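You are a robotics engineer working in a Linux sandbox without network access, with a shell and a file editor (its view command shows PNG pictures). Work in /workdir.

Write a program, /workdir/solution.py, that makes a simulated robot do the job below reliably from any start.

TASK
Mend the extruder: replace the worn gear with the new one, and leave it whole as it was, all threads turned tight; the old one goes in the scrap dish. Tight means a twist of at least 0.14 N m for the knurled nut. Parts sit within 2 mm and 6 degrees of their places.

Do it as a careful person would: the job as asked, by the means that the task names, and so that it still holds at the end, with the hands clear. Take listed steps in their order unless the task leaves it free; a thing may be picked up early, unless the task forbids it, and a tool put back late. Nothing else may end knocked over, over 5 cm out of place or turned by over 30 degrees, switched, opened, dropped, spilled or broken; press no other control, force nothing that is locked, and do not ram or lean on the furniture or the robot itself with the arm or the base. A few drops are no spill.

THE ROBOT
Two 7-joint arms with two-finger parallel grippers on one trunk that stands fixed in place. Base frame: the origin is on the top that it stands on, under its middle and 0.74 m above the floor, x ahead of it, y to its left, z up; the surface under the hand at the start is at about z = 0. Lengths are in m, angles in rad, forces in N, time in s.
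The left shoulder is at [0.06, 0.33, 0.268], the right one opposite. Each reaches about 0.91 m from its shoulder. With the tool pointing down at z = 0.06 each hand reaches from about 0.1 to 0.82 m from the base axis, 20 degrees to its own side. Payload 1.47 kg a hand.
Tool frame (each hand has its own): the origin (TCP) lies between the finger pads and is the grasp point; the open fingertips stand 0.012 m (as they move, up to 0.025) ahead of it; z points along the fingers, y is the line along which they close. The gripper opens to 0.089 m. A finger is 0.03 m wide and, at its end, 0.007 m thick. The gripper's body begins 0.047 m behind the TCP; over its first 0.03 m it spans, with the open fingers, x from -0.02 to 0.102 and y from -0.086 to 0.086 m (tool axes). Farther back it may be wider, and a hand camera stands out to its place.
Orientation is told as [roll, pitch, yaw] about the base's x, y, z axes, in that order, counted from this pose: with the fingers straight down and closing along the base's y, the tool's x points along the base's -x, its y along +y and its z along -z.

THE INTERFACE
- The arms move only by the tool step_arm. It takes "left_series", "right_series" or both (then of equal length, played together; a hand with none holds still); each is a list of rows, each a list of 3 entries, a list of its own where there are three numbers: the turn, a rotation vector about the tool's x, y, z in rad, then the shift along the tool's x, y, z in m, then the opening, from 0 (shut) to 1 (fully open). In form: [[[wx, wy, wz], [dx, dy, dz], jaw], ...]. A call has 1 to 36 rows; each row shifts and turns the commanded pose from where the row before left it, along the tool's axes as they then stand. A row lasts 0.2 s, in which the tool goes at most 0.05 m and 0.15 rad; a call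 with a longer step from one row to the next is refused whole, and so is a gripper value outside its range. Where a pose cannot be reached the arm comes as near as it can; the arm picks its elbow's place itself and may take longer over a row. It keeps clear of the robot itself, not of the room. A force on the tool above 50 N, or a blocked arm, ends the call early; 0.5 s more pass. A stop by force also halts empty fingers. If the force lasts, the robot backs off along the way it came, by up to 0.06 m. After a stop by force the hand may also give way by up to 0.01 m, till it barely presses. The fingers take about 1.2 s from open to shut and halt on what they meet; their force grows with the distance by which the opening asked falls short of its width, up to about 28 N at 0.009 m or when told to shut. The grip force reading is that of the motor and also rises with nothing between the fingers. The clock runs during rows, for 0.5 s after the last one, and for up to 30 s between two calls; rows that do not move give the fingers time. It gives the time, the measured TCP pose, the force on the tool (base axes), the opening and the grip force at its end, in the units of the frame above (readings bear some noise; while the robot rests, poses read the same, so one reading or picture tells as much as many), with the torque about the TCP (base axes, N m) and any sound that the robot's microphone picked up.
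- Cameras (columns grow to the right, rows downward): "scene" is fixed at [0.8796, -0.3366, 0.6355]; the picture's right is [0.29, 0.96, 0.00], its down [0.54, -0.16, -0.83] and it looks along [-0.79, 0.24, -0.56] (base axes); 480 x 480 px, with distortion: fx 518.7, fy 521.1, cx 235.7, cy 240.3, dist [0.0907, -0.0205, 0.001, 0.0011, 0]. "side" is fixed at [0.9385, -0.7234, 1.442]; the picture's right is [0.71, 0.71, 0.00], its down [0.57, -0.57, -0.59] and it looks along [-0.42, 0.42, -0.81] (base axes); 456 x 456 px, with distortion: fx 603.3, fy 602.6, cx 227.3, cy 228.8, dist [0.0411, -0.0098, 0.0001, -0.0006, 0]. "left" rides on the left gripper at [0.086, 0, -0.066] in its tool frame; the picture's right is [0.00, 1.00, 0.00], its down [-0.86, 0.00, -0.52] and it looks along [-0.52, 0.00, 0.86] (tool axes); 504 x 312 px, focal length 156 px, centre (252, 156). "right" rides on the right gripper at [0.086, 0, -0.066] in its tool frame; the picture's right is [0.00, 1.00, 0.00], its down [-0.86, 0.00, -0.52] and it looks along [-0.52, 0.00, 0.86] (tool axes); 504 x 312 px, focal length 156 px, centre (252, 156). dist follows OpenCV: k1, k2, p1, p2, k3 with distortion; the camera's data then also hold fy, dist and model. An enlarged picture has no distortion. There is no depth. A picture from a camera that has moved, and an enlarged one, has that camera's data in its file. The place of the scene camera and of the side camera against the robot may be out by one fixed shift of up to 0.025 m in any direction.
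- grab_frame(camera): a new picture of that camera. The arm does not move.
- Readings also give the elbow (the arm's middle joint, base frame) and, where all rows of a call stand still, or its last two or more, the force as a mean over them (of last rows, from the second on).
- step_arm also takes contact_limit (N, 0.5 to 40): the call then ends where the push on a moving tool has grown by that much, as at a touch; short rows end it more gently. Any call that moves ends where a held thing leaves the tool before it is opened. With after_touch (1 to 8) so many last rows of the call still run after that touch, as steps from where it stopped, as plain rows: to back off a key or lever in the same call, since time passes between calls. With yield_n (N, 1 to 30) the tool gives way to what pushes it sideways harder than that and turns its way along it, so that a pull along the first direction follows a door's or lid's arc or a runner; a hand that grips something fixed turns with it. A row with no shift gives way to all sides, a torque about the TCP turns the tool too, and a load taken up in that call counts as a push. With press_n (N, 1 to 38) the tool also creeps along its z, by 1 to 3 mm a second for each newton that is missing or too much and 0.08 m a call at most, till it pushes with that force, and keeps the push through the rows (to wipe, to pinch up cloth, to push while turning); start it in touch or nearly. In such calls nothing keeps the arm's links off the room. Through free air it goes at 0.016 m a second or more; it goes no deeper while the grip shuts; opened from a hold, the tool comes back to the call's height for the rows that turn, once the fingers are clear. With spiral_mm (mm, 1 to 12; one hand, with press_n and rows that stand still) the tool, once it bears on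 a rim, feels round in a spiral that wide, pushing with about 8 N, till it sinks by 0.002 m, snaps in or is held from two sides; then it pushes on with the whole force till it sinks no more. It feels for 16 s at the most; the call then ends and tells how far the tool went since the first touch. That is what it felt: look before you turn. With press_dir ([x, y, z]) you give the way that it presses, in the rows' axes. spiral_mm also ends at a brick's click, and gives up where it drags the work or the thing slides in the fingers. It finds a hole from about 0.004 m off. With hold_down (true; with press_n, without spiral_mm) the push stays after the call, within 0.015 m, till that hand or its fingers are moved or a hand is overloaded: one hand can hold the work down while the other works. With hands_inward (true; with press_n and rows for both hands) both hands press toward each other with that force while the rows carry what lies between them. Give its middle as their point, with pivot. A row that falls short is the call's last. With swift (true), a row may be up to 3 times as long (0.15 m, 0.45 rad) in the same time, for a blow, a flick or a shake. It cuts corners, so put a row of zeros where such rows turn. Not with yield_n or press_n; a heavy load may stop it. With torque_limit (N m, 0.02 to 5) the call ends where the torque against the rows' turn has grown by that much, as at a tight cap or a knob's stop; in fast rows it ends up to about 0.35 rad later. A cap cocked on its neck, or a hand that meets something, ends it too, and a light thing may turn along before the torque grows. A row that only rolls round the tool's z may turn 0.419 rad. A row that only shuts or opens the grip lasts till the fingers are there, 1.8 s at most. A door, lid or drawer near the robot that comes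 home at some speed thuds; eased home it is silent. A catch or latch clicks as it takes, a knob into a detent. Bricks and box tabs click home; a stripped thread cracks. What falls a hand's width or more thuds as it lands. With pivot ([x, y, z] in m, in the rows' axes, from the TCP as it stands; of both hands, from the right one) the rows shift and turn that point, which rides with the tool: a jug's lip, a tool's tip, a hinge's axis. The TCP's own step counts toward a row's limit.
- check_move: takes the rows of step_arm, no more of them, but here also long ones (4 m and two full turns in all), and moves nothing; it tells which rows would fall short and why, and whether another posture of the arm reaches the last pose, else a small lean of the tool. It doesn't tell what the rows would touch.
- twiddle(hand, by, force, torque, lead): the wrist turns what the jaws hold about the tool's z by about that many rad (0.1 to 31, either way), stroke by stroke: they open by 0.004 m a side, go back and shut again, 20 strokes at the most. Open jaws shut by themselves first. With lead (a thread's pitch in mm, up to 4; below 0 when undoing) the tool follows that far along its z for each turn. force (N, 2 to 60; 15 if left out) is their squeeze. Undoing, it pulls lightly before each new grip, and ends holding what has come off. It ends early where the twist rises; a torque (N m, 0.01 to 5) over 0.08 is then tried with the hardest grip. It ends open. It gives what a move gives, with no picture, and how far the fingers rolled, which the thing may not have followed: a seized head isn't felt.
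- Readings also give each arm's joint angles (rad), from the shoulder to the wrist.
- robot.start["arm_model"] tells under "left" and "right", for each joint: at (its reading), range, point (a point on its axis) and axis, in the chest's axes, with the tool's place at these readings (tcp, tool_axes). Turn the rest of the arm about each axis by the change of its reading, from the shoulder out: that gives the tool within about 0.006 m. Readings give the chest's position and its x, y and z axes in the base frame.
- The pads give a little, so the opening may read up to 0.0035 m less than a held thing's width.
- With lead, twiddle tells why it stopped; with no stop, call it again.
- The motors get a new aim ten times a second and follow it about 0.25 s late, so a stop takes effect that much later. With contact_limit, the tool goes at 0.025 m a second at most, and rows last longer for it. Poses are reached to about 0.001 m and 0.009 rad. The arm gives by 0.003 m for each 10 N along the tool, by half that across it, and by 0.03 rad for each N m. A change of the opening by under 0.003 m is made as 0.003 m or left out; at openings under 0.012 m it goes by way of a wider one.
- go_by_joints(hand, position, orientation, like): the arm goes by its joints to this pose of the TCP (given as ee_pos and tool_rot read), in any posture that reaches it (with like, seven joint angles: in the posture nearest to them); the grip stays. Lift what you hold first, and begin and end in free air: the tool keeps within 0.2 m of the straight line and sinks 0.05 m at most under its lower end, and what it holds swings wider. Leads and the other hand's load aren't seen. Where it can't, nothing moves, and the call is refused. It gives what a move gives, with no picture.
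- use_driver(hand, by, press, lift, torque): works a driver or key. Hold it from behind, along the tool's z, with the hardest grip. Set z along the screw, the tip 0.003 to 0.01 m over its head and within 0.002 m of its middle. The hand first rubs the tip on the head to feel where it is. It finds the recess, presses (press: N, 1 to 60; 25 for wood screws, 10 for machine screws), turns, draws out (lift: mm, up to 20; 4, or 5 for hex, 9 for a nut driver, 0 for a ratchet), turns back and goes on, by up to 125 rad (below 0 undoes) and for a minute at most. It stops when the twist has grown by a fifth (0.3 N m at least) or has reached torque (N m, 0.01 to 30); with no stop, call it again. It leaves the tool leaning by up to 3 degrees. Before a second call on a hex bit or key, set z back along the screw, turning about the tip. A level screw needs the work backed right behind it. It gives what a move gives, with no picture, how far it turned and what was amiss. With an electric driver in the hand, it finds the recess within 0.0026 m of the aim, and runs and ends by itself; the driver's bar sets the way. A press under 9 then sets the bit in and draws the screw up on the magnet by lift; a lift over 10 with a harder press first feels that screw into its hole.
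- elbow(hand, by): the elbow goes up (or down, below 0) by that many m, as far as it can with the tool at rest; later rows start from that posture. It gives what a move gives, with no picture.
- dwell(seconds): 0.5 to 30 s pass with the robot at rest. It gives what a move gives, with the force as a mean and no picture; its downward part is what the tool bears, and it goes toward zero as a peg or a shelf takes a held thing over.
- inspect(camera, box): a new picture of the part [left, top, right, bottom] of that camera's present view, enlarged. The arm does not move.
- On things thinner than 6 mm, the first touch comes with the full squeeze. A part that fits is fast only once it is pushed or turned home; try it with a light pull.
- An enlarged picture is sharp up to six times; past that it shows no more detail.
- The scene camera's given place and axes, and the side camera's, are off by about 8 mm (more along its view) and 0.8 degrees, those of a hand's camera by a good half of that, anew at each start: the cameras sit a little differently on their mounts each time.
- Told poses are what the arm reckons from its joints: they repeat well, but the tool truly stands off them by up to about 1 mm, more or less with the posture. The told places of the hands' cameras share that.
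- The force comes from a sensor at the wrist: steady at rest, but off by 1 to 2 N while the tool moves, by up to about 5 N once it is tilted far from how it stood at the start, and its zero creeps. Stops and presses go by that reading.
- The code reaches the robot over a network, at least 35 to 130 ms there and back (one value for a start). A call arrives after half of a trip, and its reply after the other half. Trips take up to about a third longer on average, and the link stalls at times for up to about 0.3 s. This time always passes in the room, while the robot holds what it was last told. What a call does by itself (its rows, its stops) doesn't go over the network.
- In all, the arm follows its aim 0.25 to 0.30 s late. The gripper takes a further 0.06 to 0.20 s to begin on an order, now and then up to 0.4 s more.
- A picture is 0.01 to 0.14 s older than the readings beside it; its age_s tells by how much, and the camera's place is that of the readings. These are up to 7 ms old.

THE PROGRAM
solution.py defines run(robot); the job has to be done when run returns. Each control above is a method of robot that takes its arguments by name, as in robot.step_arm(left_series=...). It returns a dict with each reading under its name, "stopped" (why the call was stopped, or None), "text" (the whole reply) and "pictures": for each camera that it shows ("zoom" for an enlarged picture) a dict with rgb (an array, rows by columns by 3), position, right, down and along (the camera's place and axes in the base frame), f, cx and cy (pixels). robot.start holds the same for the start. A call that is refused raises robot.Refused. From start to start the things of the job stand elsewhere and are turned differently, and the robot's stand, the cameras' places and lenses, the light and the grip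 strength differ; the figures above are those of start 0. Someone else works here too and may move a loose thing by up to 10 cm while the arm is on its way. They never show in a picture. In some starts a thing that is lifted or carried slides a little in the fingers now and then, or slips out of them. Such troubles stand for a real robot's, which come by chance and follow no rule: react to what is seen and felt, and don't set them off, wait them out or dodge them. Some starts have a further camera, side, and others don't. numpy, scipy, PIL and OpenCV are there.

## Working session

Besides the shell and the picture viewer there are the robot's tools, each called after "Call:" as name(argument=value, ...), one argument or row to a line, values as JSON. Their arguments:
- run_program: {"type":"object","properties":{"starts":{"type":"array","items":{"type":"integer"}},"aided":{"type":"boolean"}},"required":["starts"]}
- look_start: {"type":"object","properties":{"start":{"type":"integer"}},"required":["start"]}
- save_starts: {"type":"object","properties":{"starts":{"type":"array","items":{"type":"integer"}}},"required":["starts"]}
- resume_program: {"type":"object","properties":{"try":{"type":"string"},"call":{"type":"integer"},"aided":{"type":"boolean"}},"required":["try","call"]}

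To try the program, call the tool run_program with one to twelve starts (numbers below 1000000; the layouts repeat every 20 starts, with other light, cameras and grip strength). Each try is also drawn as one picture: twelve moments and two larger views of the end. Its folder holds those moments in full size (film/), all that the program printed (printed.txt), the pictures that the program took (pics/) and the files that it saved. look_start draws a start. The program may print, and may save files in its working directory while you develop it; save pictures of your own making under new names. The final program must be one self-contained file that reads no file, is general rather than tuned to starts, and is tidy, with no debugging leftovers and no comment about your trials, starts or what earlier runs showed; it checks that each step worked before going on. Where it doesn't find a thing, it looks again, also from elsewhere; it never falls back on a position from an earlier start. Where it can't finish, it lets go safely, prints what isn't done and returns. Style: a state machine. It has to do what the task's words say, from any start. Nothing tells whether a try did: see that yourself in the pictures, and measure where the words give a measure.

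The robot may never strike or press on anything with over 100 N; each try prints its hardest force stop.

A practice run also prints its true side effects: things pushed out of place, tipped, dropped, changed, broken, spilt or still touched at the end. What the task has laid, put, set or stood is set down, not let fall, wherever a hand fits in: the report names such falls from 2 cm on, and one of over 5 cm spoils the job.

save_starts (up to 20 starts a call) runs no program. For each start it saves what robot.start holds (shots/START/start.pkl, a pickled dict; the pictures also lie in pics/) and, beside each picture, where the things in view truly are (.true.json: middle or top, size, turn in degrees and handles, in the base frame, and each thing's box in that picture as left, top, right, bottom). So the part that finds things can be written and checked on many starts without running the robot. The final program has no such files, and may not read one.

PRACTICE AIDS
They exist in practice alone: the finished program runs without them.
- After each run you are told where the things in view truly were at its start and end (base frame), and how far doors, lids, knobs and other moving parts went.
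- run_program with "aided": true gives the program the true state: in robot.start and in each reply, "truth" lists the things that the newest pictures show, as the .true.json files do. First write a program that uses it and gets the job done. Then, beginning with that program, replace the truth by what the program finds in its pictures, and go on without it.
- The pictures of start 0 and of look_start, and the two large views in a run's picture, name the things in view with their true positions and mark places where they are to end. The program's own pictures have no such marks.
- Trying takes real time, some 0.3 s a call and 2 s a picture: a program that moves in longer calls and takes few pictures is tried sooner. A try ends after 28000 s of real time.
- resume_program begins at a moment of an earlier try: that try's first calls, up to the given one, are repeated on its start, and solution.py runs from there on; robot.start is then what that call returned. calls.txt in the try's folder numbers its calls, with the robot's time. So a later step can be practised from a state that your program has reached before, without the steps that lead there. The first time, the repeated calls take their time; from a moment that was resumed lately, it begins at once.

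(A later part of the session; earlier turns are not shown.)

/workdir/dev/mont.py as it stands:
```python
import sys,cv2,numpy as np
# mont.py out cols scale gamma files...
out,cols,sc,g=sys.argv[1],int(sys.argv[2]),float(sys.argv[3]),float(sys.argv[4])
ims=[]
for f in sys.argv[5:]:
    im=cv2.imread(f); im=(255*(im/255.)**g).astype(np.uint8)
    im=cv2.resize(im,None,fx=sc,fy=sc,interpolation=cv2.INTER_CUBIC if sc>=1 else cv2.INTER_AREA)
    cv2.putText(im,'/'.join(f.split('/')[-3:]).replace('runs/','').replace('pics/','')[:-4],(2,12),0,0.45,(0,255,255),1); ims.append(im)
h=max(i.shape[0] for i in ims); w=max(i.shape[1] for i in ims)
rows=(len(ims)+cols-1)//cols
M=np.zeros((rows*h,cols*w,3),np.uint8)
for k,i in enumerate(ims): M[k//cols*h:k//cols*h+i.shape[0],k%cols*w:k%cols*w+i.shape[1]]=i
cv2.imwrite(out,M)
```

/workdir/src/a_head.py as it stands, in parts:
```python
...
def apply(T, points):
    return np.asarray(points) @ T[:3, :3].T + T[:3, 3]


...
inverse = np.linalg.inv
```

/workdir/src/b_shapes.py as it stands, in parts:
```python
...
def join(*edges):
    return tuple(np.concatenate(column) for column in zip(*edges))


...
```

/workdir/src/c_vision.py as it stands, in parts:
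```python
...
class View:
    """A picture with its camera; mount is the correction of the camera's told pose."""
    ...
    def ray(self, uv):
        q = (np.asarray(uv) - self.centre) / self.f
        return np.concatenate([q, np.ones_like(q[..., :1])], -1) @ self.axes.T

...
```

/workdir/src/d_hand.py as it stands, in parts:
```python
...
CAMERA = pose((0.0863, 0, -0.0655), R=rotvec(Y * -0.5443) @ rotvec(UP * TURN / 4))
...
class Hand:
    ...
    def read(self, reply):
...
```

```bash
cd /workdir && cat src/d_hand.py src/e_find.py dev/log.py; cat dev/lg; cat dev/sum.py
```

```text
# ---------------------------------------------------------------- the hand

FLIP = pose(R=np.diag([-1.0, 1.0, -1.0]))
CAMERA = pose((0.0863, 0, -0.0655), R=rotvec(Y * -0.5443) @ rotvec(UP * TURN / 4))
FULL_OPENING = 0.0887
WRIST_LIMIT = 2.45
STILL = [0.0, 0.0, 0.0]


class Trouble(Exception):
    """A step has not worked; the text says what was seen or felt."""


def pointing_down(at, yaw, pitch=0.0):
    return pose(at, R=rotvec(UP * yaw) @ rotvec(Y * pitch)) @ FLIP


def raised(T, by):
    return pose(UP * by) @ T


class Hand:
    def __init__(self, robot, side):
        self.robot, self.side = robot, side
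        self.sign = 1 if side == 'left' else -1
        self.shoulder = np.array([0.06, 0.33 * self.sign, 0.268])
        self.mount = np.eye(4)
        self.read(robot.start)
        self.lens = self.look()
        self.opening = min(self.width, FULL_OPENING)

    def read(self, reply):
        def reading(name):
            return np.array(reply[f'{self.side}_{name}'], float)
        self.tool = pose(reading('ee_pos'), R=Rotation.from_euler('xyz', reading('tool_rot')).as_matrix()) @ FLIP
        self.force, self.torque = reading('contact_force'), reading('wrist_torque')
        self.width = float(reading('grip_width'))
        self.joints = reading('joint angles')
        self.wrist = self.joints[6] * self.sign
        self.stopped = reply.get('stopped')
        return reply

    def series(self, steps):
        jaw = self.opening / FULL_OPENING
        return {f'{self.side}_series': [[list(map(float, turn)), list(map(float, shift)), jaw] for turn, shift in steps]}

    def play(self, steps, **options):
        """Plays (turn, shift) steps and tells whether all ran. Only a call with a limit may end early."""
        for first in range(0, len(steps), 36):
            self.read(self.robot.step_arm(**self.series(steps[first:first + 36]), **options))
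            if self.stopped and not options:
                raise Trouble(self.stopped)
            if self.stopped:
                return False
        return True

    def follow(self, poses, **options):
        steps = [inverse(a) @ b for a, b in zip(poses, poses[1:])]
        return self.play([(turn_of(step), place(step)) for step in steps], **options)

    def move(self, goal, step=0.04, **options):
        """Goes straight to a pose that is near in its turn."""
        shift, turn = place(goal) - place(self.tool), turn_of(goal @ inverse(self.tool))
        count = int(max(length(shift) / step, length(turn) / 0.14)) + 1
        return self.follow([nudged(self.tool, np.r_[shift, turn] * i / count) for i in range(count + 1)], **options)

    def rise(self, by, step=0.04, **options):
        return self.move(raised(self.tool, by), step, **options)

    def bearing(self, at):
        return np.arctan2(at[1] - self.shoulder[1], at[0] - self.shoulder[0])

    def wrist_for(self, at, yaw):
        """About how the wrist stands when the hand is at that place with that yaw."""
        return wrap(yaw - self.bearing(at) - np.pi)

    def yaw_for(self, at, wrist):
        return self.bearing(at) + np.pi + wrist

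    def travel(self, goal, **options):
        """Goes straight to a pose, turning the way round that the wrist allows."""
        start = self.tool
        middle = self.yaw_for(place(start), self.wrist)
        yaws = (middle + wrap(heading(start) - middle),
                self.yaw_for(place(goal), self.wrist_for(place(goal), heading(goal))))
        leans = [turn_of(inverse(pointing_down(STILL, yaw)) @ T) for yaw, T in zip(yaws, (start, goal))]
        a, b = (np.r_[place(T), yaw, lean] for T, yaw, lean in zip((start, goal), yaws, leans))
        count = int(max(length((b - a)[:3]) / 0.04, (abs(b - a)[3] + length((b - a)[4:])) / 0.14)) + 1
        way = np.linspace(a, b, count + 1)
        return self.follow([pointing_down(w[:3], w[3]) @ pose(R=rotvec(w[4:])) for w in way], **options)

    def spin(self, by, lead=0.0, step=0.41, **options):
        """Rolls about the tool's axis, anticlockwise from above, and rises by lead with each turn."""
        count = int(abs(by) / step) + 1
        return self.play([(-UP * by / count, -UP * lead * by / count / TURN)] * count, **options)

    def free_turn(self, wrist):
        """The roll toward that angle of the wrist, as far as the rest of the robot leaves room for it."""
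        for by in (wrist - self.wrist) * np.linspace(1, 0.15, 7):
            steps = [(-UP * (by + 0.15 * np.sign(by)) / 6, STILL)] * 6
            if 'fall short' not in self.robot.check_move(**self.series(steps))['text']:
                return by
        return 0.0

    def unwind(self):
        """Takes the arm back to its usual posture, high over the table, if its shoulder has wound up."""
        if abs(self.joints[2]) < 1.4:
            return False
        self.rise(0.28 - self.tool[2, 3])
        usual = self.joints * (1, 0, 0, 1, 0, 1, 1) + np.eye(7)[0] * self.joints[2]
        orientation = Rotation.from_matrix((self.tool @ FLIP)[:3, :3]).as_euler('xyz')
        with suppress(self.robot.Refused):
            self.read(self.robot.go_by_joints(hand=self.side, position=place(self.tool).tolist(),
                                              orientation=orientation.tolist(), like=usual.tolist()))
        return True

    def grip(self, opening):
        self.opening = opening
        self.play([(STILL, STILL)])

    def look(self, points=None):
        """A picture, enlarged on the points if there are any. The camera's place also tells the tool's."""
        if points is None:
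            picture = self.robot.grab_frame(camera=self.side)['pictures'][self.side]
        else:
            seen = apply(inverse(self.tool @ CAMERA @ self.mount), points)
            size = self.lens.size
            uv = size / 2 + self.lens.f * seen[:, :2] / np.maximum(seen[:, 2:], MM)
            half = np.clip((np.ptp(uv, axis=0) / size).max(), 1 / 6, 1) * size / 2
            middle = np.clip((uv.min(0) + uv.max(0)) / 2, half, size - half)
            window = [int(round(x)) for x in np.r_[middle - half, middle + half]]
            picture = self.robot.inspect(camera=self.side, box=window)['pictures']['zoom']
        view = View(picture, self.mount)
        self.tool = view.told @ inverse(CAMERA)
        return view

    def ease_to(self, goal):
        """A small move that always ends from the same side, so that the joints' play repeats."""
        self.follow([self.tool, pose(np.array([1.5, 1.5, 2]) * MM) @ goal, goal])

    def twiddle(self, **options):
        self.read(self.robot.twiddle(hand=self.side, **options))
        self.opening = self.width
        return self.stopped or ''


def around(T, half, below=0.0, above=0.0):
    """The corners of a box round a part."""
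    return apply(T, [(x, y, z) for x in (-half[0], half[0]) for y in (-half[1], half[1]) for z in (-below, above)])


# ---------------------------------------------------------------- finding parts in pictures

Kind = namedtuple('Kind', 'edges rough turns step half height width above opening')
NUT = Kind(nut_edges, nut_rough, np.arange(5) * TURN / NUT_KNURLS / 5, 0.5 * MM, np.array([11, 11]) * MM,
           NUT_HEIGHT, width=22 * MM, above=15 * MM, opening=34 * MM)
GEAR = Kind(gear_edges, gear_rough, np.arange(5) * TURN / GEAR_TEETH / 5, 0.5 * MM, np.array([18, 18]) * MM,
            GEAR_HEIGHT, width=34.3 * MM, above=18 * MM, opening=46 * MM)
COVER = Kind(cover_edges, cover_edges, np.arange(-3, 4) * 0.03, MM, COVER_HALF,
             COVER_HEIGHT, width=46 * MM, above=17 * MM, opening=60 * MM)
FRAME = Kind(frame_edges, frame_edges, np.arange(-3, 4) * 0.03, MM, np.array([53, 23]) * MM,
             83.7 * MM, width=None, above=None, opening=None)

SEEN, CLEARLY_SEEN = 0.58, 0.75
FREE = np.array([5 * MM] * 3 + [0.2] * 3)
STANDING = np.array([5 * MM, 5 * MM, 0, 0, 0, 0.2])
DISH_SIZE, DISH_RIM = 75 * MM, 25 * MM
LEANING = np.radians(38)


def pin_down(view, kind, guess, span=2 * MM, depth=4 * MM, leans=(np.zeros(3),), play=FREE):
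    """The part's exact pose, from a guess that is good to within span."""
    guesses = [nudged(guess, np.r_[0, 0, 0, lean]) @ pose(yaw=turn) for lean in leans for turn in kind.turns]
    shifts = grid((view.axes[:, 0], span, kind.step), (view.axes[:, 1], span, kind.step),
                  (unit(place(guess) - view.eye), depth, 4 * kind.step))
    if not play[2]:
        shifts = grid((X, span, kind.step), (Y, span, kind.step))
    return best(refine([view], kind.edges, fit.pose, play, reaches=(3, 2, 1.5))
                for fit in search(view, kind.edges, guesses, shifts, kind.step))


def detect(view, kind, guesses, span, depth=4 * MM):
    """The part's exact pose, from rough guesses at how and where it lies, the likeliest first."""
    step = 1.5 * MM
    shifts = grid((X, span, step), (Y, span, step))
    rough = search(view, kind.rough, guesses, shifts, step)
    plain = search(view, kind.rough, guesses[:1], shifts, step, keep=2) if len(guesses) > 1 else []
    fit = best(pin_down(view, kind, guess.pose, depth=depth) for guess in rough + plain)
    if fit.quality < CLEARLY_SEEN:
        leans = grid((X, 0.12, 0.12), (Y, 0.12, 0.12))
        fit = best([fit] + [pin_down(view, kind, guess.pose, 1.5 * MM, depth, leans) for guess in rough[:2]])
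    return fit


def colour_masks(view):
    """Where the picture is the cover's red, the dish's green and the board's blue."""
    rgb = cv2.GaussianBlur(view.rgb, (0, 0), 0.8) + 8
    greyish = rgb[(rgb.max(2) < 1.35 * rgb.min(2)) & (rgb.min(2) > 50) & (rgb.max(2) < 250)]
    cast = np.median(greyish / greyish.mean(1, keepdims=True), axis=0) if len(greyish) else 1
    r, g, b = np.moveaxis(rgb / cast, 2, 0)
    return {'red': (r > 1.6 * g) & (g - b < 0.2 * (r - g)),
            'green': (g > 1.18 * r) & (g > 1.18 * b),
            'blue': (b > 1.25 * r) & (b > 1.08 * g)}


def patch(view, colour, z, size):
    """The patch of that colour, at height z, that is most like a rectangle of that size."""
    fits = [Fit(0, None)]
    mask = colour_masks(view)[colour].astype(np.uint8)
    for contour in cv2.findContours(mask, cv2.RETR_EXTERNAL, cv2.CHAIN_APPROX_NONE)[0]:
        if len(contour) < 12:
            continue
        centre, sides, angle = cv2.minAreaRect(view.onto(contour[:, 0], z)[:, :2].astype(np.float32))
        ratios = (np.sort(sides)[::-1] + MM) / size
        if np.hypot(*centre) < 0.75 and centre[0] > 0.05:
            yaw = np.radians(angle + 90 * (sides[1] > sides[0]))
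            fits.append(Fit(np.minimum(ratios, 1 / ratios).prod(), pose((*centre, z), yaw)))
    return best(fits)


def is_warm(view, kind, T):
    """Whether the part's top is red or tan rather than white or grey."""
    points = apply(T, ring(0, 0.75 * kind.half[1], 24)[0])
    r, _, b = np.median(sample(view.rgb, view.project(points)[None])[0], axis=0)
    return r > 1.4 * b


def calibrate(views, fits):
    """The camera's mount and the cover's pose that explain all views, with the misfit left in pixels."""
    mount, T = np.eye(4), fits[0].pose
    matches = [view.match(cover_edges, fit.pose, 1.5) for view, fit in zip(views, fits)]
    for tolerance in (100, 100, 10, 2, 1, 1):
        rows = []
        for m in matches:
            m.view.correct(mount)
            misfit, slope, points = m.misfit(T)
            axes, eye = m.view.axes, m.view.eye
            rows.append((np.c_[slope, np.cross(points - place(T), slope),
                               -slope @ axes, -np.cross(points - eye, slope) @ axes], misfit))
        slopes, misfit = join(*rows)
        step = solve(slopes, misfit, tolerance, 1.0)
        T, mount = nudged(T, step[:6]), mount @ nudged(np.eye(4), step[6:])
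    return mount, T, max(np.median(abs(misfit)) for _, misfit in rows)


# ======================= development logging (not part of the final program)
import pickle, time, functools, traceback, os
np.set_printoptions(precision=4,suppress=True,linewidth=200)
_LOG=open('log.txt','w'); _S={'t':0,'n':0,'ex':1,'job':None,'fmax':0}
os.makedirs('v',exist_ok=True)
def ps(T): return f"{np.round(place(T)*1000,2)} yaw {np.degrees(heading(T)):.1f} tilt {np.round(np.degrees(T[:2,2]),1)}"
def log(*a): print(f"{_S['t']:7.1f}",*a,file=_LOG,flush=True)
def _wrap(cls,name,after=None,before=None):
    f=getattr(cls,name) if isinstance(cls,type) else cls[name]
    @functools.wraps(f)
    def g(*a,**k):
        if before: before(*a,**k)
        r=f(*a,**k)
        if after: after(r,*a,**k)
        return r
    if isinstance(cls,type): setattr(cls,name,g)
    else: cls[name]=g
def _read(r,h,reply):
    _S['t']=reply['clock']; e=reply[h.side+'_elbow']; _S['ex']=min(_S['ex'],e[0]); h.q=np.array(reply[h.side+'_joint angles']); h.text=reply['text']
    extra=[l for l in reply['text'].split('\n') if l and not l.startswith(('left','right','chest','clock','stopped'))]
    log('     .',h.side[0],np.round(place(h.tool)*1000,1),f'y{heading(h.tool):.2f} wr{h.wrist:.2f} q3 {h.q[2]:.2f} ex{e[0]:.2f} F',h.force,'Tz',h.torque[2],'w',h.width,(h.stopped or '').split('; the commanded')[0].replace('the force on the tool changed by as much as was asked','FORCE')[:130],str(extra)[:200] if extra else '')
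_wrap(Hand,'read',_read)
def _look(v,h,*a):
    _S['n']+=1; v.n=_S['n']
    cv2.imwrite(f"v/{v.n:04d}.png",v.rgb[:,:,::-1].astype(np.uint8))
    pickle.dump(dict(f=v.f,cx=v.centre[0]+.5,cy=v.centre[1]+.5,position=place(v.told),right=v.told[:3,0],down=v.told[:3,1],along=v.told[:3,2],mount=h.mount),open(f"v/{v.n:04d}.pkl",'wb'))
_wrap(Hand,'look',_look)
def _kn(k): return 'NUT' if k is NUT else 'GEAR' if k is GEAR else 'COVER' if k is COVER else 'FRAME'
_wrap(Bench,'accept',lambda r,b,t,v,f: log('   accept',t.name,f'v{v.n}',r,f'q{f.quality:.2f}',ps(f.pose)))
_wrap(Bench,'measure_grip',lambda r,b: log('   grip',b.held.name,f"v{_S['n']}",r,f"q{_S['q']:.2f}",ps(FLIP@b.grip),'| at',np.round(place(b.hand.tool@b.grip)*1000,2)))
def _pd(r,v,k,*a,**kw): _S['q']=r.quality
_wrap(globals(),'pin_down',_pd)
_wrap(globals(),'detect',lambda r,v,k,*a,**kw: log('   detect',_kn(k),f'v{v.n}',f'q{r.quality:.2f}',ps(r.pose)))
_wrap(globals(),'calibrate',lambda r,V,F: log('   calibrated',np.round(place(r[0])*1000,2),turn_of(r[0]),ps(r[1]),f'misfit {r[2]:.2f}'))
_wrap(globals(),'patch',lambda r,v,c,*a: log('   patch',c,f"v{getattr(v,'n',0)}",f'q{r.quality:.2f}',ps(r.pose) if r.pose is not None else ''))
_wrap(Bench,'free_spot',lambda r,b,t: log('   spot',t.name,r))
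_wrap(Bench,'map_table',lambda r,b: cv2.imwrite(f"room{_S['n']}.png",np.clip(b.room[1]*2500+60*(b.room[1]>0),0,255).astype(np.uint8)))
_wrap(Bench,'aim',None,lambda b,at,yaw: log('  AIM',np.round(at*1000,2)))
_wrap(Bench,'thread_on',lambda r,b,seat,*a,**k: log('  caught at',round(b.height_over(seat)*1000,2)),lambda b,seat,*a,**k: log('  THREAD_ON',np.round(seat*1000,2)))
_wrap(Bench,'push_home',lambda r,b,seat,*a,**k: log('  home at',round(b.height_over(seat)*1000,2)))
_wrap(Bench,'hunt',None,lambda b,t,near: log('  HUNT',t.name,near))
_wrap(Hand,'free_turn',lambda r,h,w: abs(r-(w-h.wrist))>.01 and log('   LIMITED',w,r))
_wrap(Hand,'unwind',lambda r,h: r and log('   UNWOUND',h.joints))
_wrap(Job,'takes_thread',lambda r,j: log('   takes',r),lambda j: log('   touch at',round(j.bench.height_over(j.nut_seat(j.stud))*1000,2)))
_wrap(Job,'find_stud',lambda r,j: log('   stud',np.round(r*1000,2),'by cover',np.round(j.nut_seat(j.stud)*1000,2)))
def _before(j,action):
    log('STATE',action.__name__,j.stud,'min elbow x',_S['ex'])
    hs=j.hands; rb=j.robot
    try:
        j.robot=None
        for h in hs: h.robot=None
        pickle.dump((j,action.__name__),open(f"state_{_S['t']:07.1f}_{action.__name__}.pkl",'wb'))
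    finally:
        j.robot=rb
        for h in hs: h.robot=rb
_attempt=Job.attempt
def _attempt2(j,action):
    log('STATE',action.__name__,j.stud,'min elbow x',_S['ex'])
    @functools.wraps(action)
    def a():
        try: return action()
        except Exception as e: log('TROUBLE',action.__name__,repr(e)); raise
    return _attempt(j,a)
Job.attempt=_attempt2
#!/bin/sh
# lg run t0 t1
awk -v a=$2 -v b=$3 '$1>=a && $1<=b' /workdir/runs/$1/log.txt | sed 's/  */ /g' | cut -c1-${4:-150}
"""sum.py runs/NNN_* : short summary of logs"""
import sys,re
for d in sys.argv[1:]:
    L=open(d+'/log.txt').read().split('\n')
    out=[]; aims=0; side=None
    for l in L:
        t=l[:7].strip()
        if '     . ' in l:
            side=l.split(' . ')[1][0]
            if 'sound' in l or 'heard' in l or 'thud' in l or 'crack' in l: out.append(f"[{t} SND {l[l.rfind('['):][:80]}]")
        if ' AIM ' in l: aims+=1
        if 'caught at' in l: out.append(f"aims{aims}/{l.split()[-1]}"); aims=0
        if 'UNWOUND' in l: out.append('UNWOUND')
        if 'LIMITED' in l and 'LIM' not in out: out.append('LIM')
        if 'touch at' in l: out.append('t'+l.split()[-1])
        if 'TROUBLE' in l: out.append(f"\n   !! {l.strip()[:150]}\n  ")
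        if 'HUNT' in l: out.append('HUNT('+l.split('HUNT')[1].split('[')[0].strip()+')')
        if 'calibrated' in l: out.append('misfit'+l.split()[-1])
        if 'rolled' in l and 'come off' not in l: out.append('tw:'+('ok' if 'asked' in l else 'NO')+re.search(r"rolled: ([-\d.]+)",l).group(1))
        if 'accept' in l and 'False' in l: out.append(f"rej({t},{' '.join(l.split()[2:-1][:4])[:26]})")
    ex=[l for l in L if 'min elbow' in l]
    print(d.split('/')[-1],side,'t',L[-2][:7].strip(),'elbow',ex[-1].split()[-1],' '.join(out))
```

```bash
cd /workdir && ls runs/027_start17 && cat runs/027_start17/printed.txt | head -30 && dev/lg runs/027_start17 300 400 | cut -c1-220 | head -120
```

```text
calls.txt
film
film.png
log.txt
pics
printed.txt
room16.png
solution.py
v
scrap_gear: the worn gear is not to be seen where it was put
scrap_gear: the hand cannot reach the place
scrap_gear: the hand cannot reach the place
scrap_gear: the hand cannot reach the place
scrap_gear: the hand cannot reach the place
scrap_gear: the hand cannot reach the place
Not done: putting the worn gear in the scrap dish, fitting the new gear, putting the cover back, putting the nuts back, tightening the nuts, the last checkawk: fatal: cannot open file `/workdir/runs/runs/027_start17/log.txt' for reading: No such file or directory
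```

```bash
cd /workdir && dev/lg 027_start17 305 372 200 | head -90
```

```text
 306.3 . l [ 231.4 -141.1 100.4] y0.84 wr-0.88 q3 0.64 ex0.15 F [-0.1 0.2 0.4] Tz 0.02 w 0.06 
 306.3 accept cover v47 True q0.91 [ 230.91 -140.2 83.06] yaw 48.5 tilt [-0.2 -0.1]
 307.4 . l [ 231.2 -139.3 100.2] y0.85 wr-0.87 q3 0.64 ex0.15 F [-0.3 0. 0.3] Tz 0.01 w 0.06 
 309.1 . l [ 231.3 -139.4 100.2] y0.85 wr-0.87 q3 0.64 ex0.15 F [-0.3 -0.1 0.6] Tz 0.01 w 0.046 
 311.2 . l [ 230.5 -139.2 120.1] y0.85 wr-0.90 q3 0.66 ex0.14 F [-0.2 0.4 -0.5] Tz 0.0 w 0.046 
 311.2 grip cover v48 True q0.90 [ -0.15 0.01 -17.28] yaw -0.3 tilt [-0.1 0.1] | at [ 230.63 -140.34 103.22]
 311.2 spot cover [ 0.275 0. -0.0008]
 312.3 . l [ 231.5 -139.6 145.3] y0.85 wr-0.93 q3 0.67 ex0.13 F [ 0.1 0.3 -0.3] Tz 0.0 w 0.046 
 316.8 . l [275.4 0.7 144.4] y-2.81 wr1.24 q3 0.52 ex0.05 F [-0.3 0.2 -0.4] Tz 0.01 w 0.046 
 320.9 . l [273.8 0.8 60.4] y-2.81 wr1.38 q3 0.53 ex0.11 F [-0.4 0.1 -0.5] Tz 0.01 w 0.046 
 320.9 grip cover v49 True q0.99 [ -0.08 -0.01 -17.32] yaw -0.3 tilt [-0.2 0.1] | at [273.7 0.28 43.11]
 324.6 . l [275.4 0.5 24.2] y-2.81 wr1.48 q3 0.48 ex0.14 F [-0.4 0.3 1.1] Tz 0.0 w 0.046 stopped in row 15 (left hand): FORCE 
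 325.9 . l [275.3 0.5 24.1] y-2.81 wr1.48 q3 0.48 ex0.14 F [-0.2 0.1 0.5] Tz 0.0 w 0.0597 
 327.5 . l [274.9 0.7 64.3] y-2.81 wr1.37 q3 0.53 ex0.10 F [0. 0.2 0.3] Tz 0.0 w 0.0597 
 327.5 accept cover v50 True q0.90 [275.39 -0.19 6.71] yaw -161.3 tilt [0.2 0. ]
 327.5 STATE scrap_gear 0 min elbow x -0.0381
 329.0 . l [275.2 0.5 144.6] y-2.81 wr1.24 q3 0.53 ex0.05 F [-0.2 0.1 0.5] Tz 0.0 w 0.0597 
 333.5 . l [270.5 -97.3 144. ] y0.83 wr-1.11 q3 0.59 ex0.12 F [-0.2 0.3 0.1] Tz 0.0 w 0.0597 
 334.8 . l [ 235.2 -134.2 145. ] y0.88 wr-0.94 q3 0.61 ex0.13 F [-0.5 0.1 0.3] Tz -0.01 w 0.0597 
 334.8 accept worn gear v52 True q0.83 [ 234.26 -135.97 75.1 ] yaw 6.1 tilt [-0.4 -0.2]
 336.1 . l [ 235. -134. 145.1] y0.87 wr-0.95 q3 0.62 ex0.13 F [-0.1 0. 0.1] Tz 0.01 w 0.0464 
 337.0 . l [ 233.8 -136.2 145.2] y0.80 wr-0.99 q3 0.62 ex0.13 F [-0.1 0.1 0.5] Tz 0.0 w 0.0464 
 338.7 . l [ 234.8 -135.6 117.4] y0.80 wr-0.98 q3 0.61 ex0.14 F [0.1 0. 0.4] Tz 0.0 w 0.0464 
 340.4 . l [ 234.3 -136.1 93.3] y0.81 wr-0.94 q3 0.59 ex0.15 F [0. 0. 0.4] Tz 0.0 w 0.0464 
 340.4 accept worn gear v53 True q0.85 [ 234.57 -135.75 74.77] yaw 6.1 tilt [-0.3 -0.1]
 341.5 . l [ 235.8 -135.8 92.2] y0.80 wr-0.94 q3 0.58 ex0.15 F [0.1 0.1 0.3] Tz 0.0 w 0.0464 
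 343.0 . l [ 235. -135.5 92.4] y0.80 wr-0.94 q3 0.58 ex0.15 F [-1.6 1.6 0.5] Tz 0.01 w 0.0344 
 345.0 . l [ 234.9 -135.5 112.7] y0.80 wr-0.96 q3 0.60 ex0.14 F [-0.1 0.2 -0.1] Tz 0.0 w 0.0344 
 345.0 grip worn gear v54 True q0.70 [ 0.11 -0.03 -17.75] yaw -39.5 tilt [0.4 0.1] | at [ 235.02 -136.04 94.82]
 346.2 . l [ 234.9 -135.4 145.4] y0.80 wr-1.00 q3 0.62 ex0.13 F [0.2 0.1 0.1] Tz 0.01 w 0.0344 
 349.4 . l [261.3 165.6 160.1] y2.46 wr-0.23 q3 0.35 ex-0.10 F [0.1 0.1 0.4] Tz 0.01 w 0.0344 
 349.4 patch green v55 q0.93 [299.12 130.42 24.22] yaw 147.9 tilt [0. 0.]
 349.4 patch green v56 q0.94 [299.2 130.1 24.22] yaw 147.5 tilt [0. 0.]
 350.8 . l [299.4 130. 145.1] y2.57 wr-0.08 q3 0.45 ex-0.03 F [ 0. -0.3 0.6] Tz 0.01 w 0.0344 
 354.3 . l [299.4 130.1 75.9] y2.58 wr-0.04 q3 0.51 ex0.02 F [-0.2 0. 0.2] Tz 0.0 w 0.0344 
 354.3 grip worn gear v57 True q0.68 [ 0.09 -0.03 -17.72] yaw -39.6 tilt [0.4 0.2] | at [299.33 129.72 58.12]
 357.7 . l [300.3 130. 44.1] y2.58 wr0.01 q3 0.53 ex0.06 F [-0.2 -0.2 1.5] Tz 0.01 w 0.0344 stopped in row 13 (left hand): FORCE 
 358.9 . l [299.5 130.5 43.9] y2.58 wr0.01 q3 0.53 ex0.06 F [-0.2 -0.3 0.2] Tz 0.01 w 0.0412 
 360.6 . l [298.8 130.3 84. ] y2.57 wr-0.05 q3 0.49 ex0.01 F [-0.1 -0.1 -0.4] Tz 0.0 w 0.0412 
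 360.6 detect GEAR v58 q0.21 [305.47 115.95 26.51] yaw 116.9 tilt [-6.9 6.1]
 360.6 accept worn gear v58 False q0.21 [305.47 115.95 26.51] yaw 116.9 tilt [-6.9 6.1]
 360.6 TROUBLE scrap_gear Trouble('the worn gear is not to be seen where it was put')
 360.6 STATE recover 0 min elbow x -0.0959
 362.6 . l [298.7 130.4 83.5] y2.57 wr-0.05 q3 0.49 ex0.01 F [-0.2 -0.1 -0.4] Tz 0.0 w 0.0488 
 365.9 . l [299.3 130.4 145. ] y2.57 wr-0.07 q3 0.43 ex-0.03 F [-0.4 -0.2 -0.6] Tz 0.01 w 0.0488 
 365.9 STATE scrap_gear 0 min elbow x -0.0959
 366.8 . l [300.6 130. 144.8] y2.58 wr-0.07 q3 0.44 ex-0.03 F [-0.2 0.2 -0.5] Tz 0.0 w 0.0488 
 366.8 detect GEAR v59 q0.17 [290.8 137.66 28.41] yaw 110.4 tilt [-1.3 -4.1]
 366.8 accept worn gear v59 False q0.17 [290.8 137.66 28.41] yaw 110.4 tilt [-1.3 -4.1]
 366.8 HUNT worn gear [0.3001 0.1301 0.0264]
 368.6 . l [299.6 130.8 200.2] y2.45 wr-0.19 q3 0.37 ex-0.05 F [-0.3 -0.3 -0.4] Tz 0.01 w 0.0488 
 368.6 detect GEAR v61 q0.23 [252. 144.82 24.34] yaw -10.6 tilt [-36.3 22.3]
 368.6 accept worn gear v61 False q0.23 [252. 144.82 24.34] yaw -10.6 tilt [-36.3 22.3]
 368.6 detect GEAR v62 q0.23 [281.22 197.48 31.4 ] yaw -6.0 tilt [-31. 16.2]
 368.6 accept worn gear v62 False q0.23 [281.22 197.48 31.4 ] yaw -6.0 tilt [-31. 16.2]
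 368.6 detect GEAR v63 q0.22 [222.86 117.44 10.61] yaw -2.9 tilt [-23.2 35.4]
 368.6 accept worn gear v63 False q0.22 [222.86 117.44 10.61] yaw -2.9 tilt [-23.2 35.4]
```

```bash
cd /workdir && R=runs/027_start17/v; python3 dev/mont.py /tmp/m.png 3 1 1 $R/0055.png $R/0056.png $R/0057.png $R/0058.png $R/0059.png $R/0060.png
```

```text
(no output)
```

View /tmp/m.png

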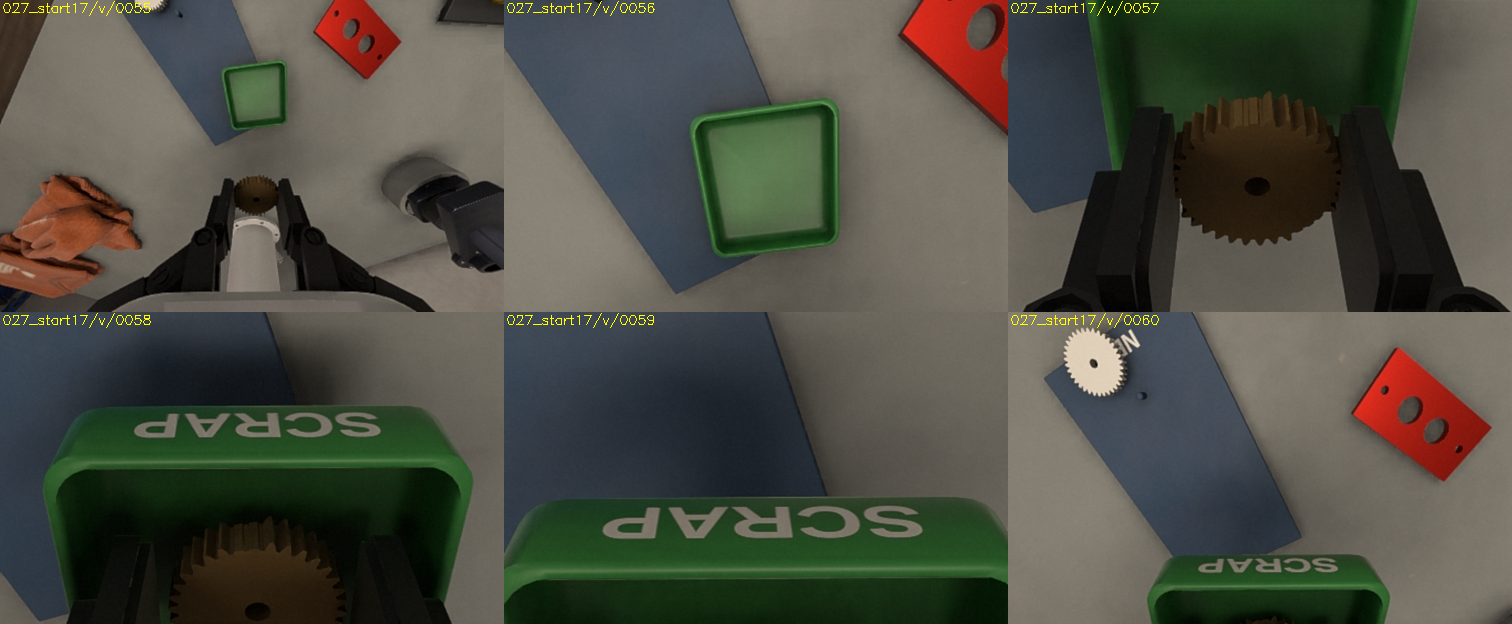

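```bash
cd /workdir && R=runs/027_start17; python3 dev/mont.py /tmp/m.png 2 1.6 0.55 $R/v/0057.png $R/v/0058.png $R/v/0060.png $R/v/0064.png; ls $R/film; grep -n "" $R/calls.txt | sed -n '1,3p'; awk '$0 ~ /35[0-9]\.|36[0-9]\./' $R/calls.txt | head -30
```

```text
00_0s.png
01_22s.png
02_51s.png
03_83s.png
04_108s.png
05_135s.png
06_189s.png
07_237s.png
08_296s.png
09_369s.png
10_455s.png
11_562s.png
1:1 0.1 s grab_frame
2:2 0.2 s grab_frame
3:3 0.4 s grab_frame
248 350.8 s step_arm
249 354.3 s step_arm
250 354.4 s inspect
251 357.7 s step_arm
252 358.9 s step_arm
253 360.6 s step_arm
254 360.7 s inspect
255 362.6 s step_arm
256 365.9 s step_arm
257 366.8 s step_arm
258 366.9 s inspect
259 368.6 s step_arm
260 368.7 s inspect
261 369.4 s inspect
```

View /tmp/m.png

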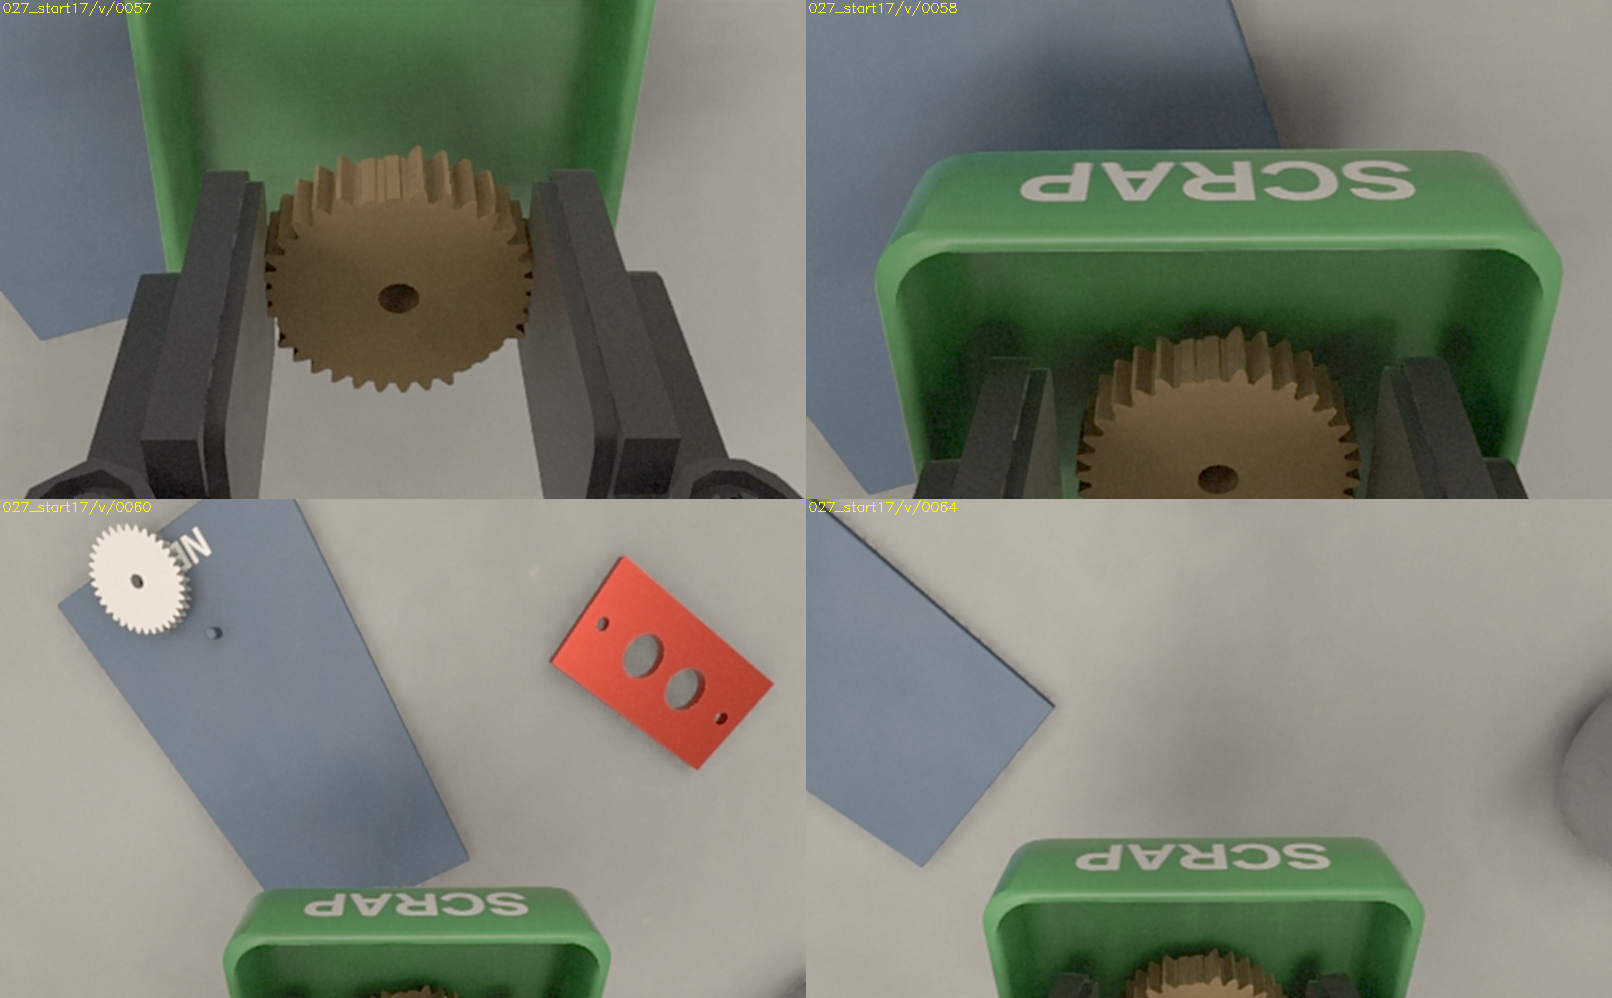

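```bash
cd /workdir && cat dev/lib.py | head -40; python3 - <<'E'
import sys; sys.path.insert(0,'dev')
import pickle, numpy as np, cv2
src=''.join(open(f'src/{n}').read() for n in ['a_head.py','b_shapes.py','c_vision.py','d_hand.py','e_find.py'])
exec(src)
np.set_printoptions(precision=2,suppress=True)
def V(run,n):
    d=pickle.load(open(f'runs/{run}/v/{n:04d}.pkl','rb')); d['rgb']=cv2.imread(f'runs/{run}/v/{n:04d}.png')[:,:,::-1]
    v=View(d,d['mount']); v.tool=v.told@inverse(CAMERA); return v
def hit(v,uv,x):
    Ti=inverse(v.tool); e=apply(Ti,v.eye); r=Ti[:3,:3]@v.ray(np.array(uv,float))
    return (e+r*(x-e[0])/r[0])*1000
a=V('027_start17',57); b=V('027_start17',58)
for name,uv in dict(tipL_out=(205,172),tipL_in=(265,183),tipR_out=(594,171),tipR_in=(535,183),topL=(145,438),topR=(680,438)).items():
    print(name,hit(a,np.array(uv)/1.6,0.015))
for x in (0.015,0.012,0.010,0.008,0.006):
    print(x,[hit(a,np.array(uv)/1.6,x) for uv in ((140,273),(660,273),(90,455),(727,455))],[hit(b,(np.array(uv)-(806,499*0))/1.6,x) for uv in ((922,461),(1517,459))])
print([hit(b,(np.array(uv)-(806,0))/1.6,0.015) for uv in ((985,358),(1470,358))])
E
python3 - <<'E'
import json,glob
for f in sorted(glob.glob('/workdir/shots/*/pics/*scene.true.json'))[:20]:
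    d=json.load(open(f))
    for t in (d if isinstance(d,list) else d.get('things',d)):
        if 'dish' in str(t.get('name')): print(f.split('/')[3],{k:v for k,v in t.items() if k!='box'})
E
```

```text
import glob,pickle,time,json,sys
for _f in sorted(glob.glob('/workdir/src/[a-e]_*.py')): exec(compile(open(_f).read(),_f,'exec'))
np.set_printoptions(precision=4,suppress=True,linewidth=200)
_fix=pickle.load(open('/workdir/dev/cal0.pkl','rb'))[0]; M0=pose(_fix[3:6],R=rotvec(_fix[:3]))
def L(f,M=None):
    pic=pickle.load(open('/workdir/runs/'+f+'.pkl','rb')); v=View(pic,M0 if M is None else M); v.tool=pic.get('tool'); v.name=f; return v
def draw(view,model,T,sc=1.2,tag=''):
    im=cv2.resize(np.clip(255*(view.rgb/255)**0.7,0,255).astype(np.uint8)[:,:,::-1],None,fx=sc,fy=sc,interpolation=cv2.INTER_CUBIC)
    if model is not None:
        m=view.match(model,T,1.5); e=m.misfit(T)[0]
        for uv,col in ((view.outline(model,T)[1],(255,0,255)),(view.project(apply(T,m.points[abs(e)<0.8])),(0,255,0))):
            for u in uv:
                if abs(u).max()<5000: cv2.circle(im,tuple(int(x) for x in np.round(((u+0.5)*sc-0.5)*16)),14,col,-1,cv2.LINE_AA,4)
    cv2.putText(im,getattr(view,'name','')+' '+tag,(2,12),0,0.45,(0,255,255),1)
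    return im
def sheet(ims,cols,out='/workdir/dev/m.png'):
    h=max(i.shape[0] for i in ims); w=max(i.shape[1] for i in ims); rows=(len(ims)+cols-1)//cols
    M=np.zeros((rows*h,cols*w,3),np.uint8)
    for k,i in enumerate(ims): M[k//cols*h:k//cols*h+i.shape[0],k%cols*w:k%cols*w+i.shape[1]]=i
    cv2.imwrite(out,M)
def ps(T): return f"{np.round(place(T)*1000,2)} yaw {np.degrees(heading(T)):.2f} tilt {np.round(np.degrees(T[:2,2]),2)}"
tipL_out [ 15.   -23.85  24.02]
tipL_in [ 15.   -16.25  21.87]
tipR_out [15.   24.11 23.94]
tipR_in [15.   16.49 21.68]
topL [ 15.   -23.57 -13.29]
topR [ 15.    23.97 -13.52]
0.015 [array([ 15.  , -28.26,   6.92]), array([15.  , 27.6 ,  6.62]), array([ 15.  , -28.03, -14.96]), array([ 15.  ,  27.58, -15.23])] [array([ 15.  , -31.95,   6.28]), array([15.  , 31.65,  6.23])]
0.012 [array([ 12.  , -29.28,   9.95]), array([12.  , 28.87,  9.63]), array([ 12.  , -29.04, -12.83]), array([ 12.  ,  28.85, -13.11])] [array([ 12.  , -33.12,   9.28]), array([12.  , 33.09,  9.23])]
0.01 [array([ 10.  , -29.96,  11.96]), array([10.  , 29.72, 11.64]), array([ 10.  , -29.71, -11.41]), array([ 10. ,  29.7, -11.7])] [array([ 10.  , -33.9 ,  11.28]), array([10.  , 34.05, 11.23])]
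0.008 [array([  8.  , -30.64,  13.98]), array([ 8.  , 30.57, 13.65]), array([  8.  , -30.39,  -9.99]), array([  8.  ,  30.55, -10.29])] [array([  8.  , -34.68,  13.28]), array([ 8.  , 35.01, 13.23])]
0.006 [array([  6.  , -31.32,  16.  ]), array([ 6.  , 31.42, 15.66]), array([  6.  , -31.06,  -8.57]), array([ 6.  , 31.4 , -8.87])] [array([  6.  , -35.47,  15.28]), array([ 6.  , 35.97, 15.23])]
[array([ 15.  , -28.42,  23.56]), array([15.  , 31.05, 23.21])]
0 {'name': 'scrap dish', 'top': [0.332, 0.079, 0.01], 'size': [0.066, 0.066], 'yaw': 135.0}
0 {'name': 'scrap dish', 'centre': [0.332, 0.079, 0.017], 'size': [0.075, 0.075, 0.022], 'yaw': -45.0, 'tilt': 0, 'foot_top_z': [0.006, 0.028]}
1 {'name': 'scrap dish', 'top': [0.242, 0.044, 0.01], 'size': [0.066, 0.066], 'yaw': -54.0}
1 {'name': 'scrap dish', 'centre': [0.242, 0.044, 0.017], 'size': [0.075, 0.075, 0.022], 'yaw': 126.0, 'tilt': 0, 'foot_top_z': [0.006, 0.028]}
10 {'name': 'scrap dish', 'top': [0.282, 0.12, 0.009], 'size': [0.066, 0.066], 'yaw': 134.0}
10 {'name': 'scrap dish', 'centre': [0.282, 0.121, 0.016], 'size': [0.075, 0.075, 0.022], 'yaw': -46.0, 'tilt': 6, 'foot_top_z': [0.0, 0.032]}
11 {'name': 'scrap dish', 'top': [0.244, 0.023, 0.01], 'size': [0.066, 0.066], 'yaw': -96.0}
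11 {'name': 'scrap dish', 'centre': [0.244, 0.023, 0.017], 'size': [0.075, 0.075, 0.022], 'yaw': 84.0, 'tilt': 0, 'foot_top_z': [0.006, 0.028]}
12 {'name': 'scrap dish', 'top': [0.338, 0.105, 0.01], 'size': [0.066, 0.066], 'yaw': 54.0}
12 {'name': 'scrap dish', 'centre': [0.338, 0.105, 0.017], 'size': [0.075, 0.075, 0.022], 'yaw': -126.0, 'tilt': 0, 'foot_top_z': [0.006, 0.028]}
13 {'name': 'scrap dish', 'top': [0.316, 0.043, 0.01], 'size': [0.066, 0.066], 'yaw': 174.0}
13 {'name': 'scrap dish', 'centre': [0.315, 0.043, 0.017], 'size': [0.075, 0.075, 0.022], 'yaw': -6.0, 'tilt': 7, 'foot_top_z': [0.0, 0.033]}
14 {'name': 'scrap dish', 'top': [0.369, 0.057, 0.01], 'size': [0.066, 0.066], 'yaw': -116.0}
14 {'name': 'scrap dish', 'centre': [0.369, 0.057, 0.017], 'size': [0.075, 0.075, 0.022], 'yaw': 64.0, 'tilt': 0, 'foot_top_z': [0.006, 0.028]}
15 {'name': 'scrap dish', 'top': [0.326, 0.187, 0.01], 'size': [0.066, 0.066], 'yaw': -87.0}
15 {'name': 'scrap dish', 'centre': [0.326, 0.187, 0.017], 'size': [0.075, 0.075, 0.022], 'yaw': 93.0, 'tilt': 0, 'foot_top_z': [0.006, 0.028]}
16 {'name': 'scrap dish', 'top': [0.306, -0.024, 0.01], 'size': [0.066, 0.066], 'yaw': 1.0}
16 {'name': 'scrap dish', 'centre': [0.306, -0.024, 0.017], 'size': [0.075, 0.075, 0.022], 'yaw': -179.0, 'tilt': 0, 'foot_top_z': [0.006, 0.028]}
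17 {'name': 'scrap dish', 'top': [0.299, 0.131, 0.01], 'size': [0.066, 0.066], 'yaw': -122.0}
17 {'name': 'scrap dish', 'centre': [0.299, 0.131, 0.017], 'size': [0.075, 0.075, 0.022], 'yaw': 58.0, 'tilt': 0, 'foot_top_z': [0.006, 0.028]}
18 {'name': 'scrap dish', 'top': [0.258, 0.046, 0.01], 'size': [0.066, 0.066], 'yaw': -38.0}
18 {'name': 'scrap dish', 'centre': [0.258, 0.046, 0.017], 'size': [0.075, 0.075, 0.022], 'yaw': 142.0, 'tilt': 0, 'foot_top_z': [0.006, 0.028]}
19 {'name': 'scrap dish', 'top': [0.222, 0.21, 0.01], 'size': [0.066, 0.066], 'yaw': -94.0}
19 {'name': 'scrap dish', 'centre': [0.222, 0.21, 0.017], 'size': [0.075, 0.075, 0.022], 'yaw': 86.0, 'tilt': 0, 'foot_top_z': [0.006, 0.028]}
2 {'name': 'scrap dish', 'top': [0.258, 0.008, 0.01], 'size': [0.066, 0.066], 'yaw': 8.0}
2 {'name': 'scrap dish', 'centre': [0.258, 0.008, 0.017], 'size': [0.075, 0.075, 0.022], 'yaw': -172.0, 'tilt': 0, 'foot_top_z': [0.006, 0.028]}
3 {'name': 'scrap dish', 'top': [0.264, 0.047, 0.01], 'size': [0.066, 0.066], 'yaw': -112.0}
3 {'name': 'scrap dish', 'centre': [0.264, 0.047, 0.017], 'size': [0.075, 0.075, 0.022], 'yaw': 68.0, 'tilt': 0, 'foot_top_z': [0.006, 0.028]}
4 {'name': 'scrap dish', 'top': [0.196, 0.153, 0.01], 'size': [0.066, 0.066], 'yaw': -81.0}
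4 {'name': 'scrap dish', 'centre': [0.196, 0.153, 0.017], 'size': [0.075, 0.075, 0.022], 'yaw': 99.0, 'tilt': 0, 'foot_top_z': [0.006, 0.028]}
5 {'name': 'scrap dish', 'top': [0.212, 0.022, 0.01], 'size': [0.066, 0.066], 'yaw': 148.0}
5 {'name': 'scrap dish', 'centre': [0.212, 0.022, 0.017], 'size': [0.075, 0.075, 0.022], 'yaw': -32.0, 'tilt': 0, 'foot_top_z': [0.006, 0.028]}
6 {'name': 'scrap dish', 'top': [0.168, 0.084, 0.009], 'size': [0.066, 0.066], 'yaw': 33.0}
6 {'name': 'scrap dish', 'centre': [0.168, 0.083, 0.016], 'size': [0.075, 0.075, 0.022], 'yaw': -147.0, 'tilt': 6, 'foot_top_z': [0.0, 0.033]}
7 {'name': 'scrap dish', 'top': [0.238, 0.119, 0.01], 'size': [0.066, 0.066], 'yaw': -123.0}
7 {'name': 'scrap dish', 'centre': [0.238, 0.119, 0.017], 'size': [0.075, 0.075, 0.022], 'yaw': 57.0, 'tilt': 0, 'foot_top_z': [0.006, 0.028]}
8 {'name': 'scrap dish', 'top': [0.329, 0.038, 0.01], 'size': [0.066, 0.066], 'yaw': 84.0}
8 {'name': 'scrap dish', 'centre': [0.329, 0.038, 0.017], 'size': [0.075, 0.075, 0.022], 'yaw': -96.0, 'tilt': 0, 'foot_top_z': [0.006, 0.028]}
9 {'name': 'scrap dish', 'top': [0.302, 0.133, 0.01], 'size': [0.066, 0.066], 'yaw': 97.0}
9 {'name': 'scrap dish', 'centre': [0.302, 0.133, 0.017], 'size': [0.075, 0.075, 0.022], 'yaw': -83.0, 'tilt': 0, 'foot_top_z': [0.006, 0.028]}
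```

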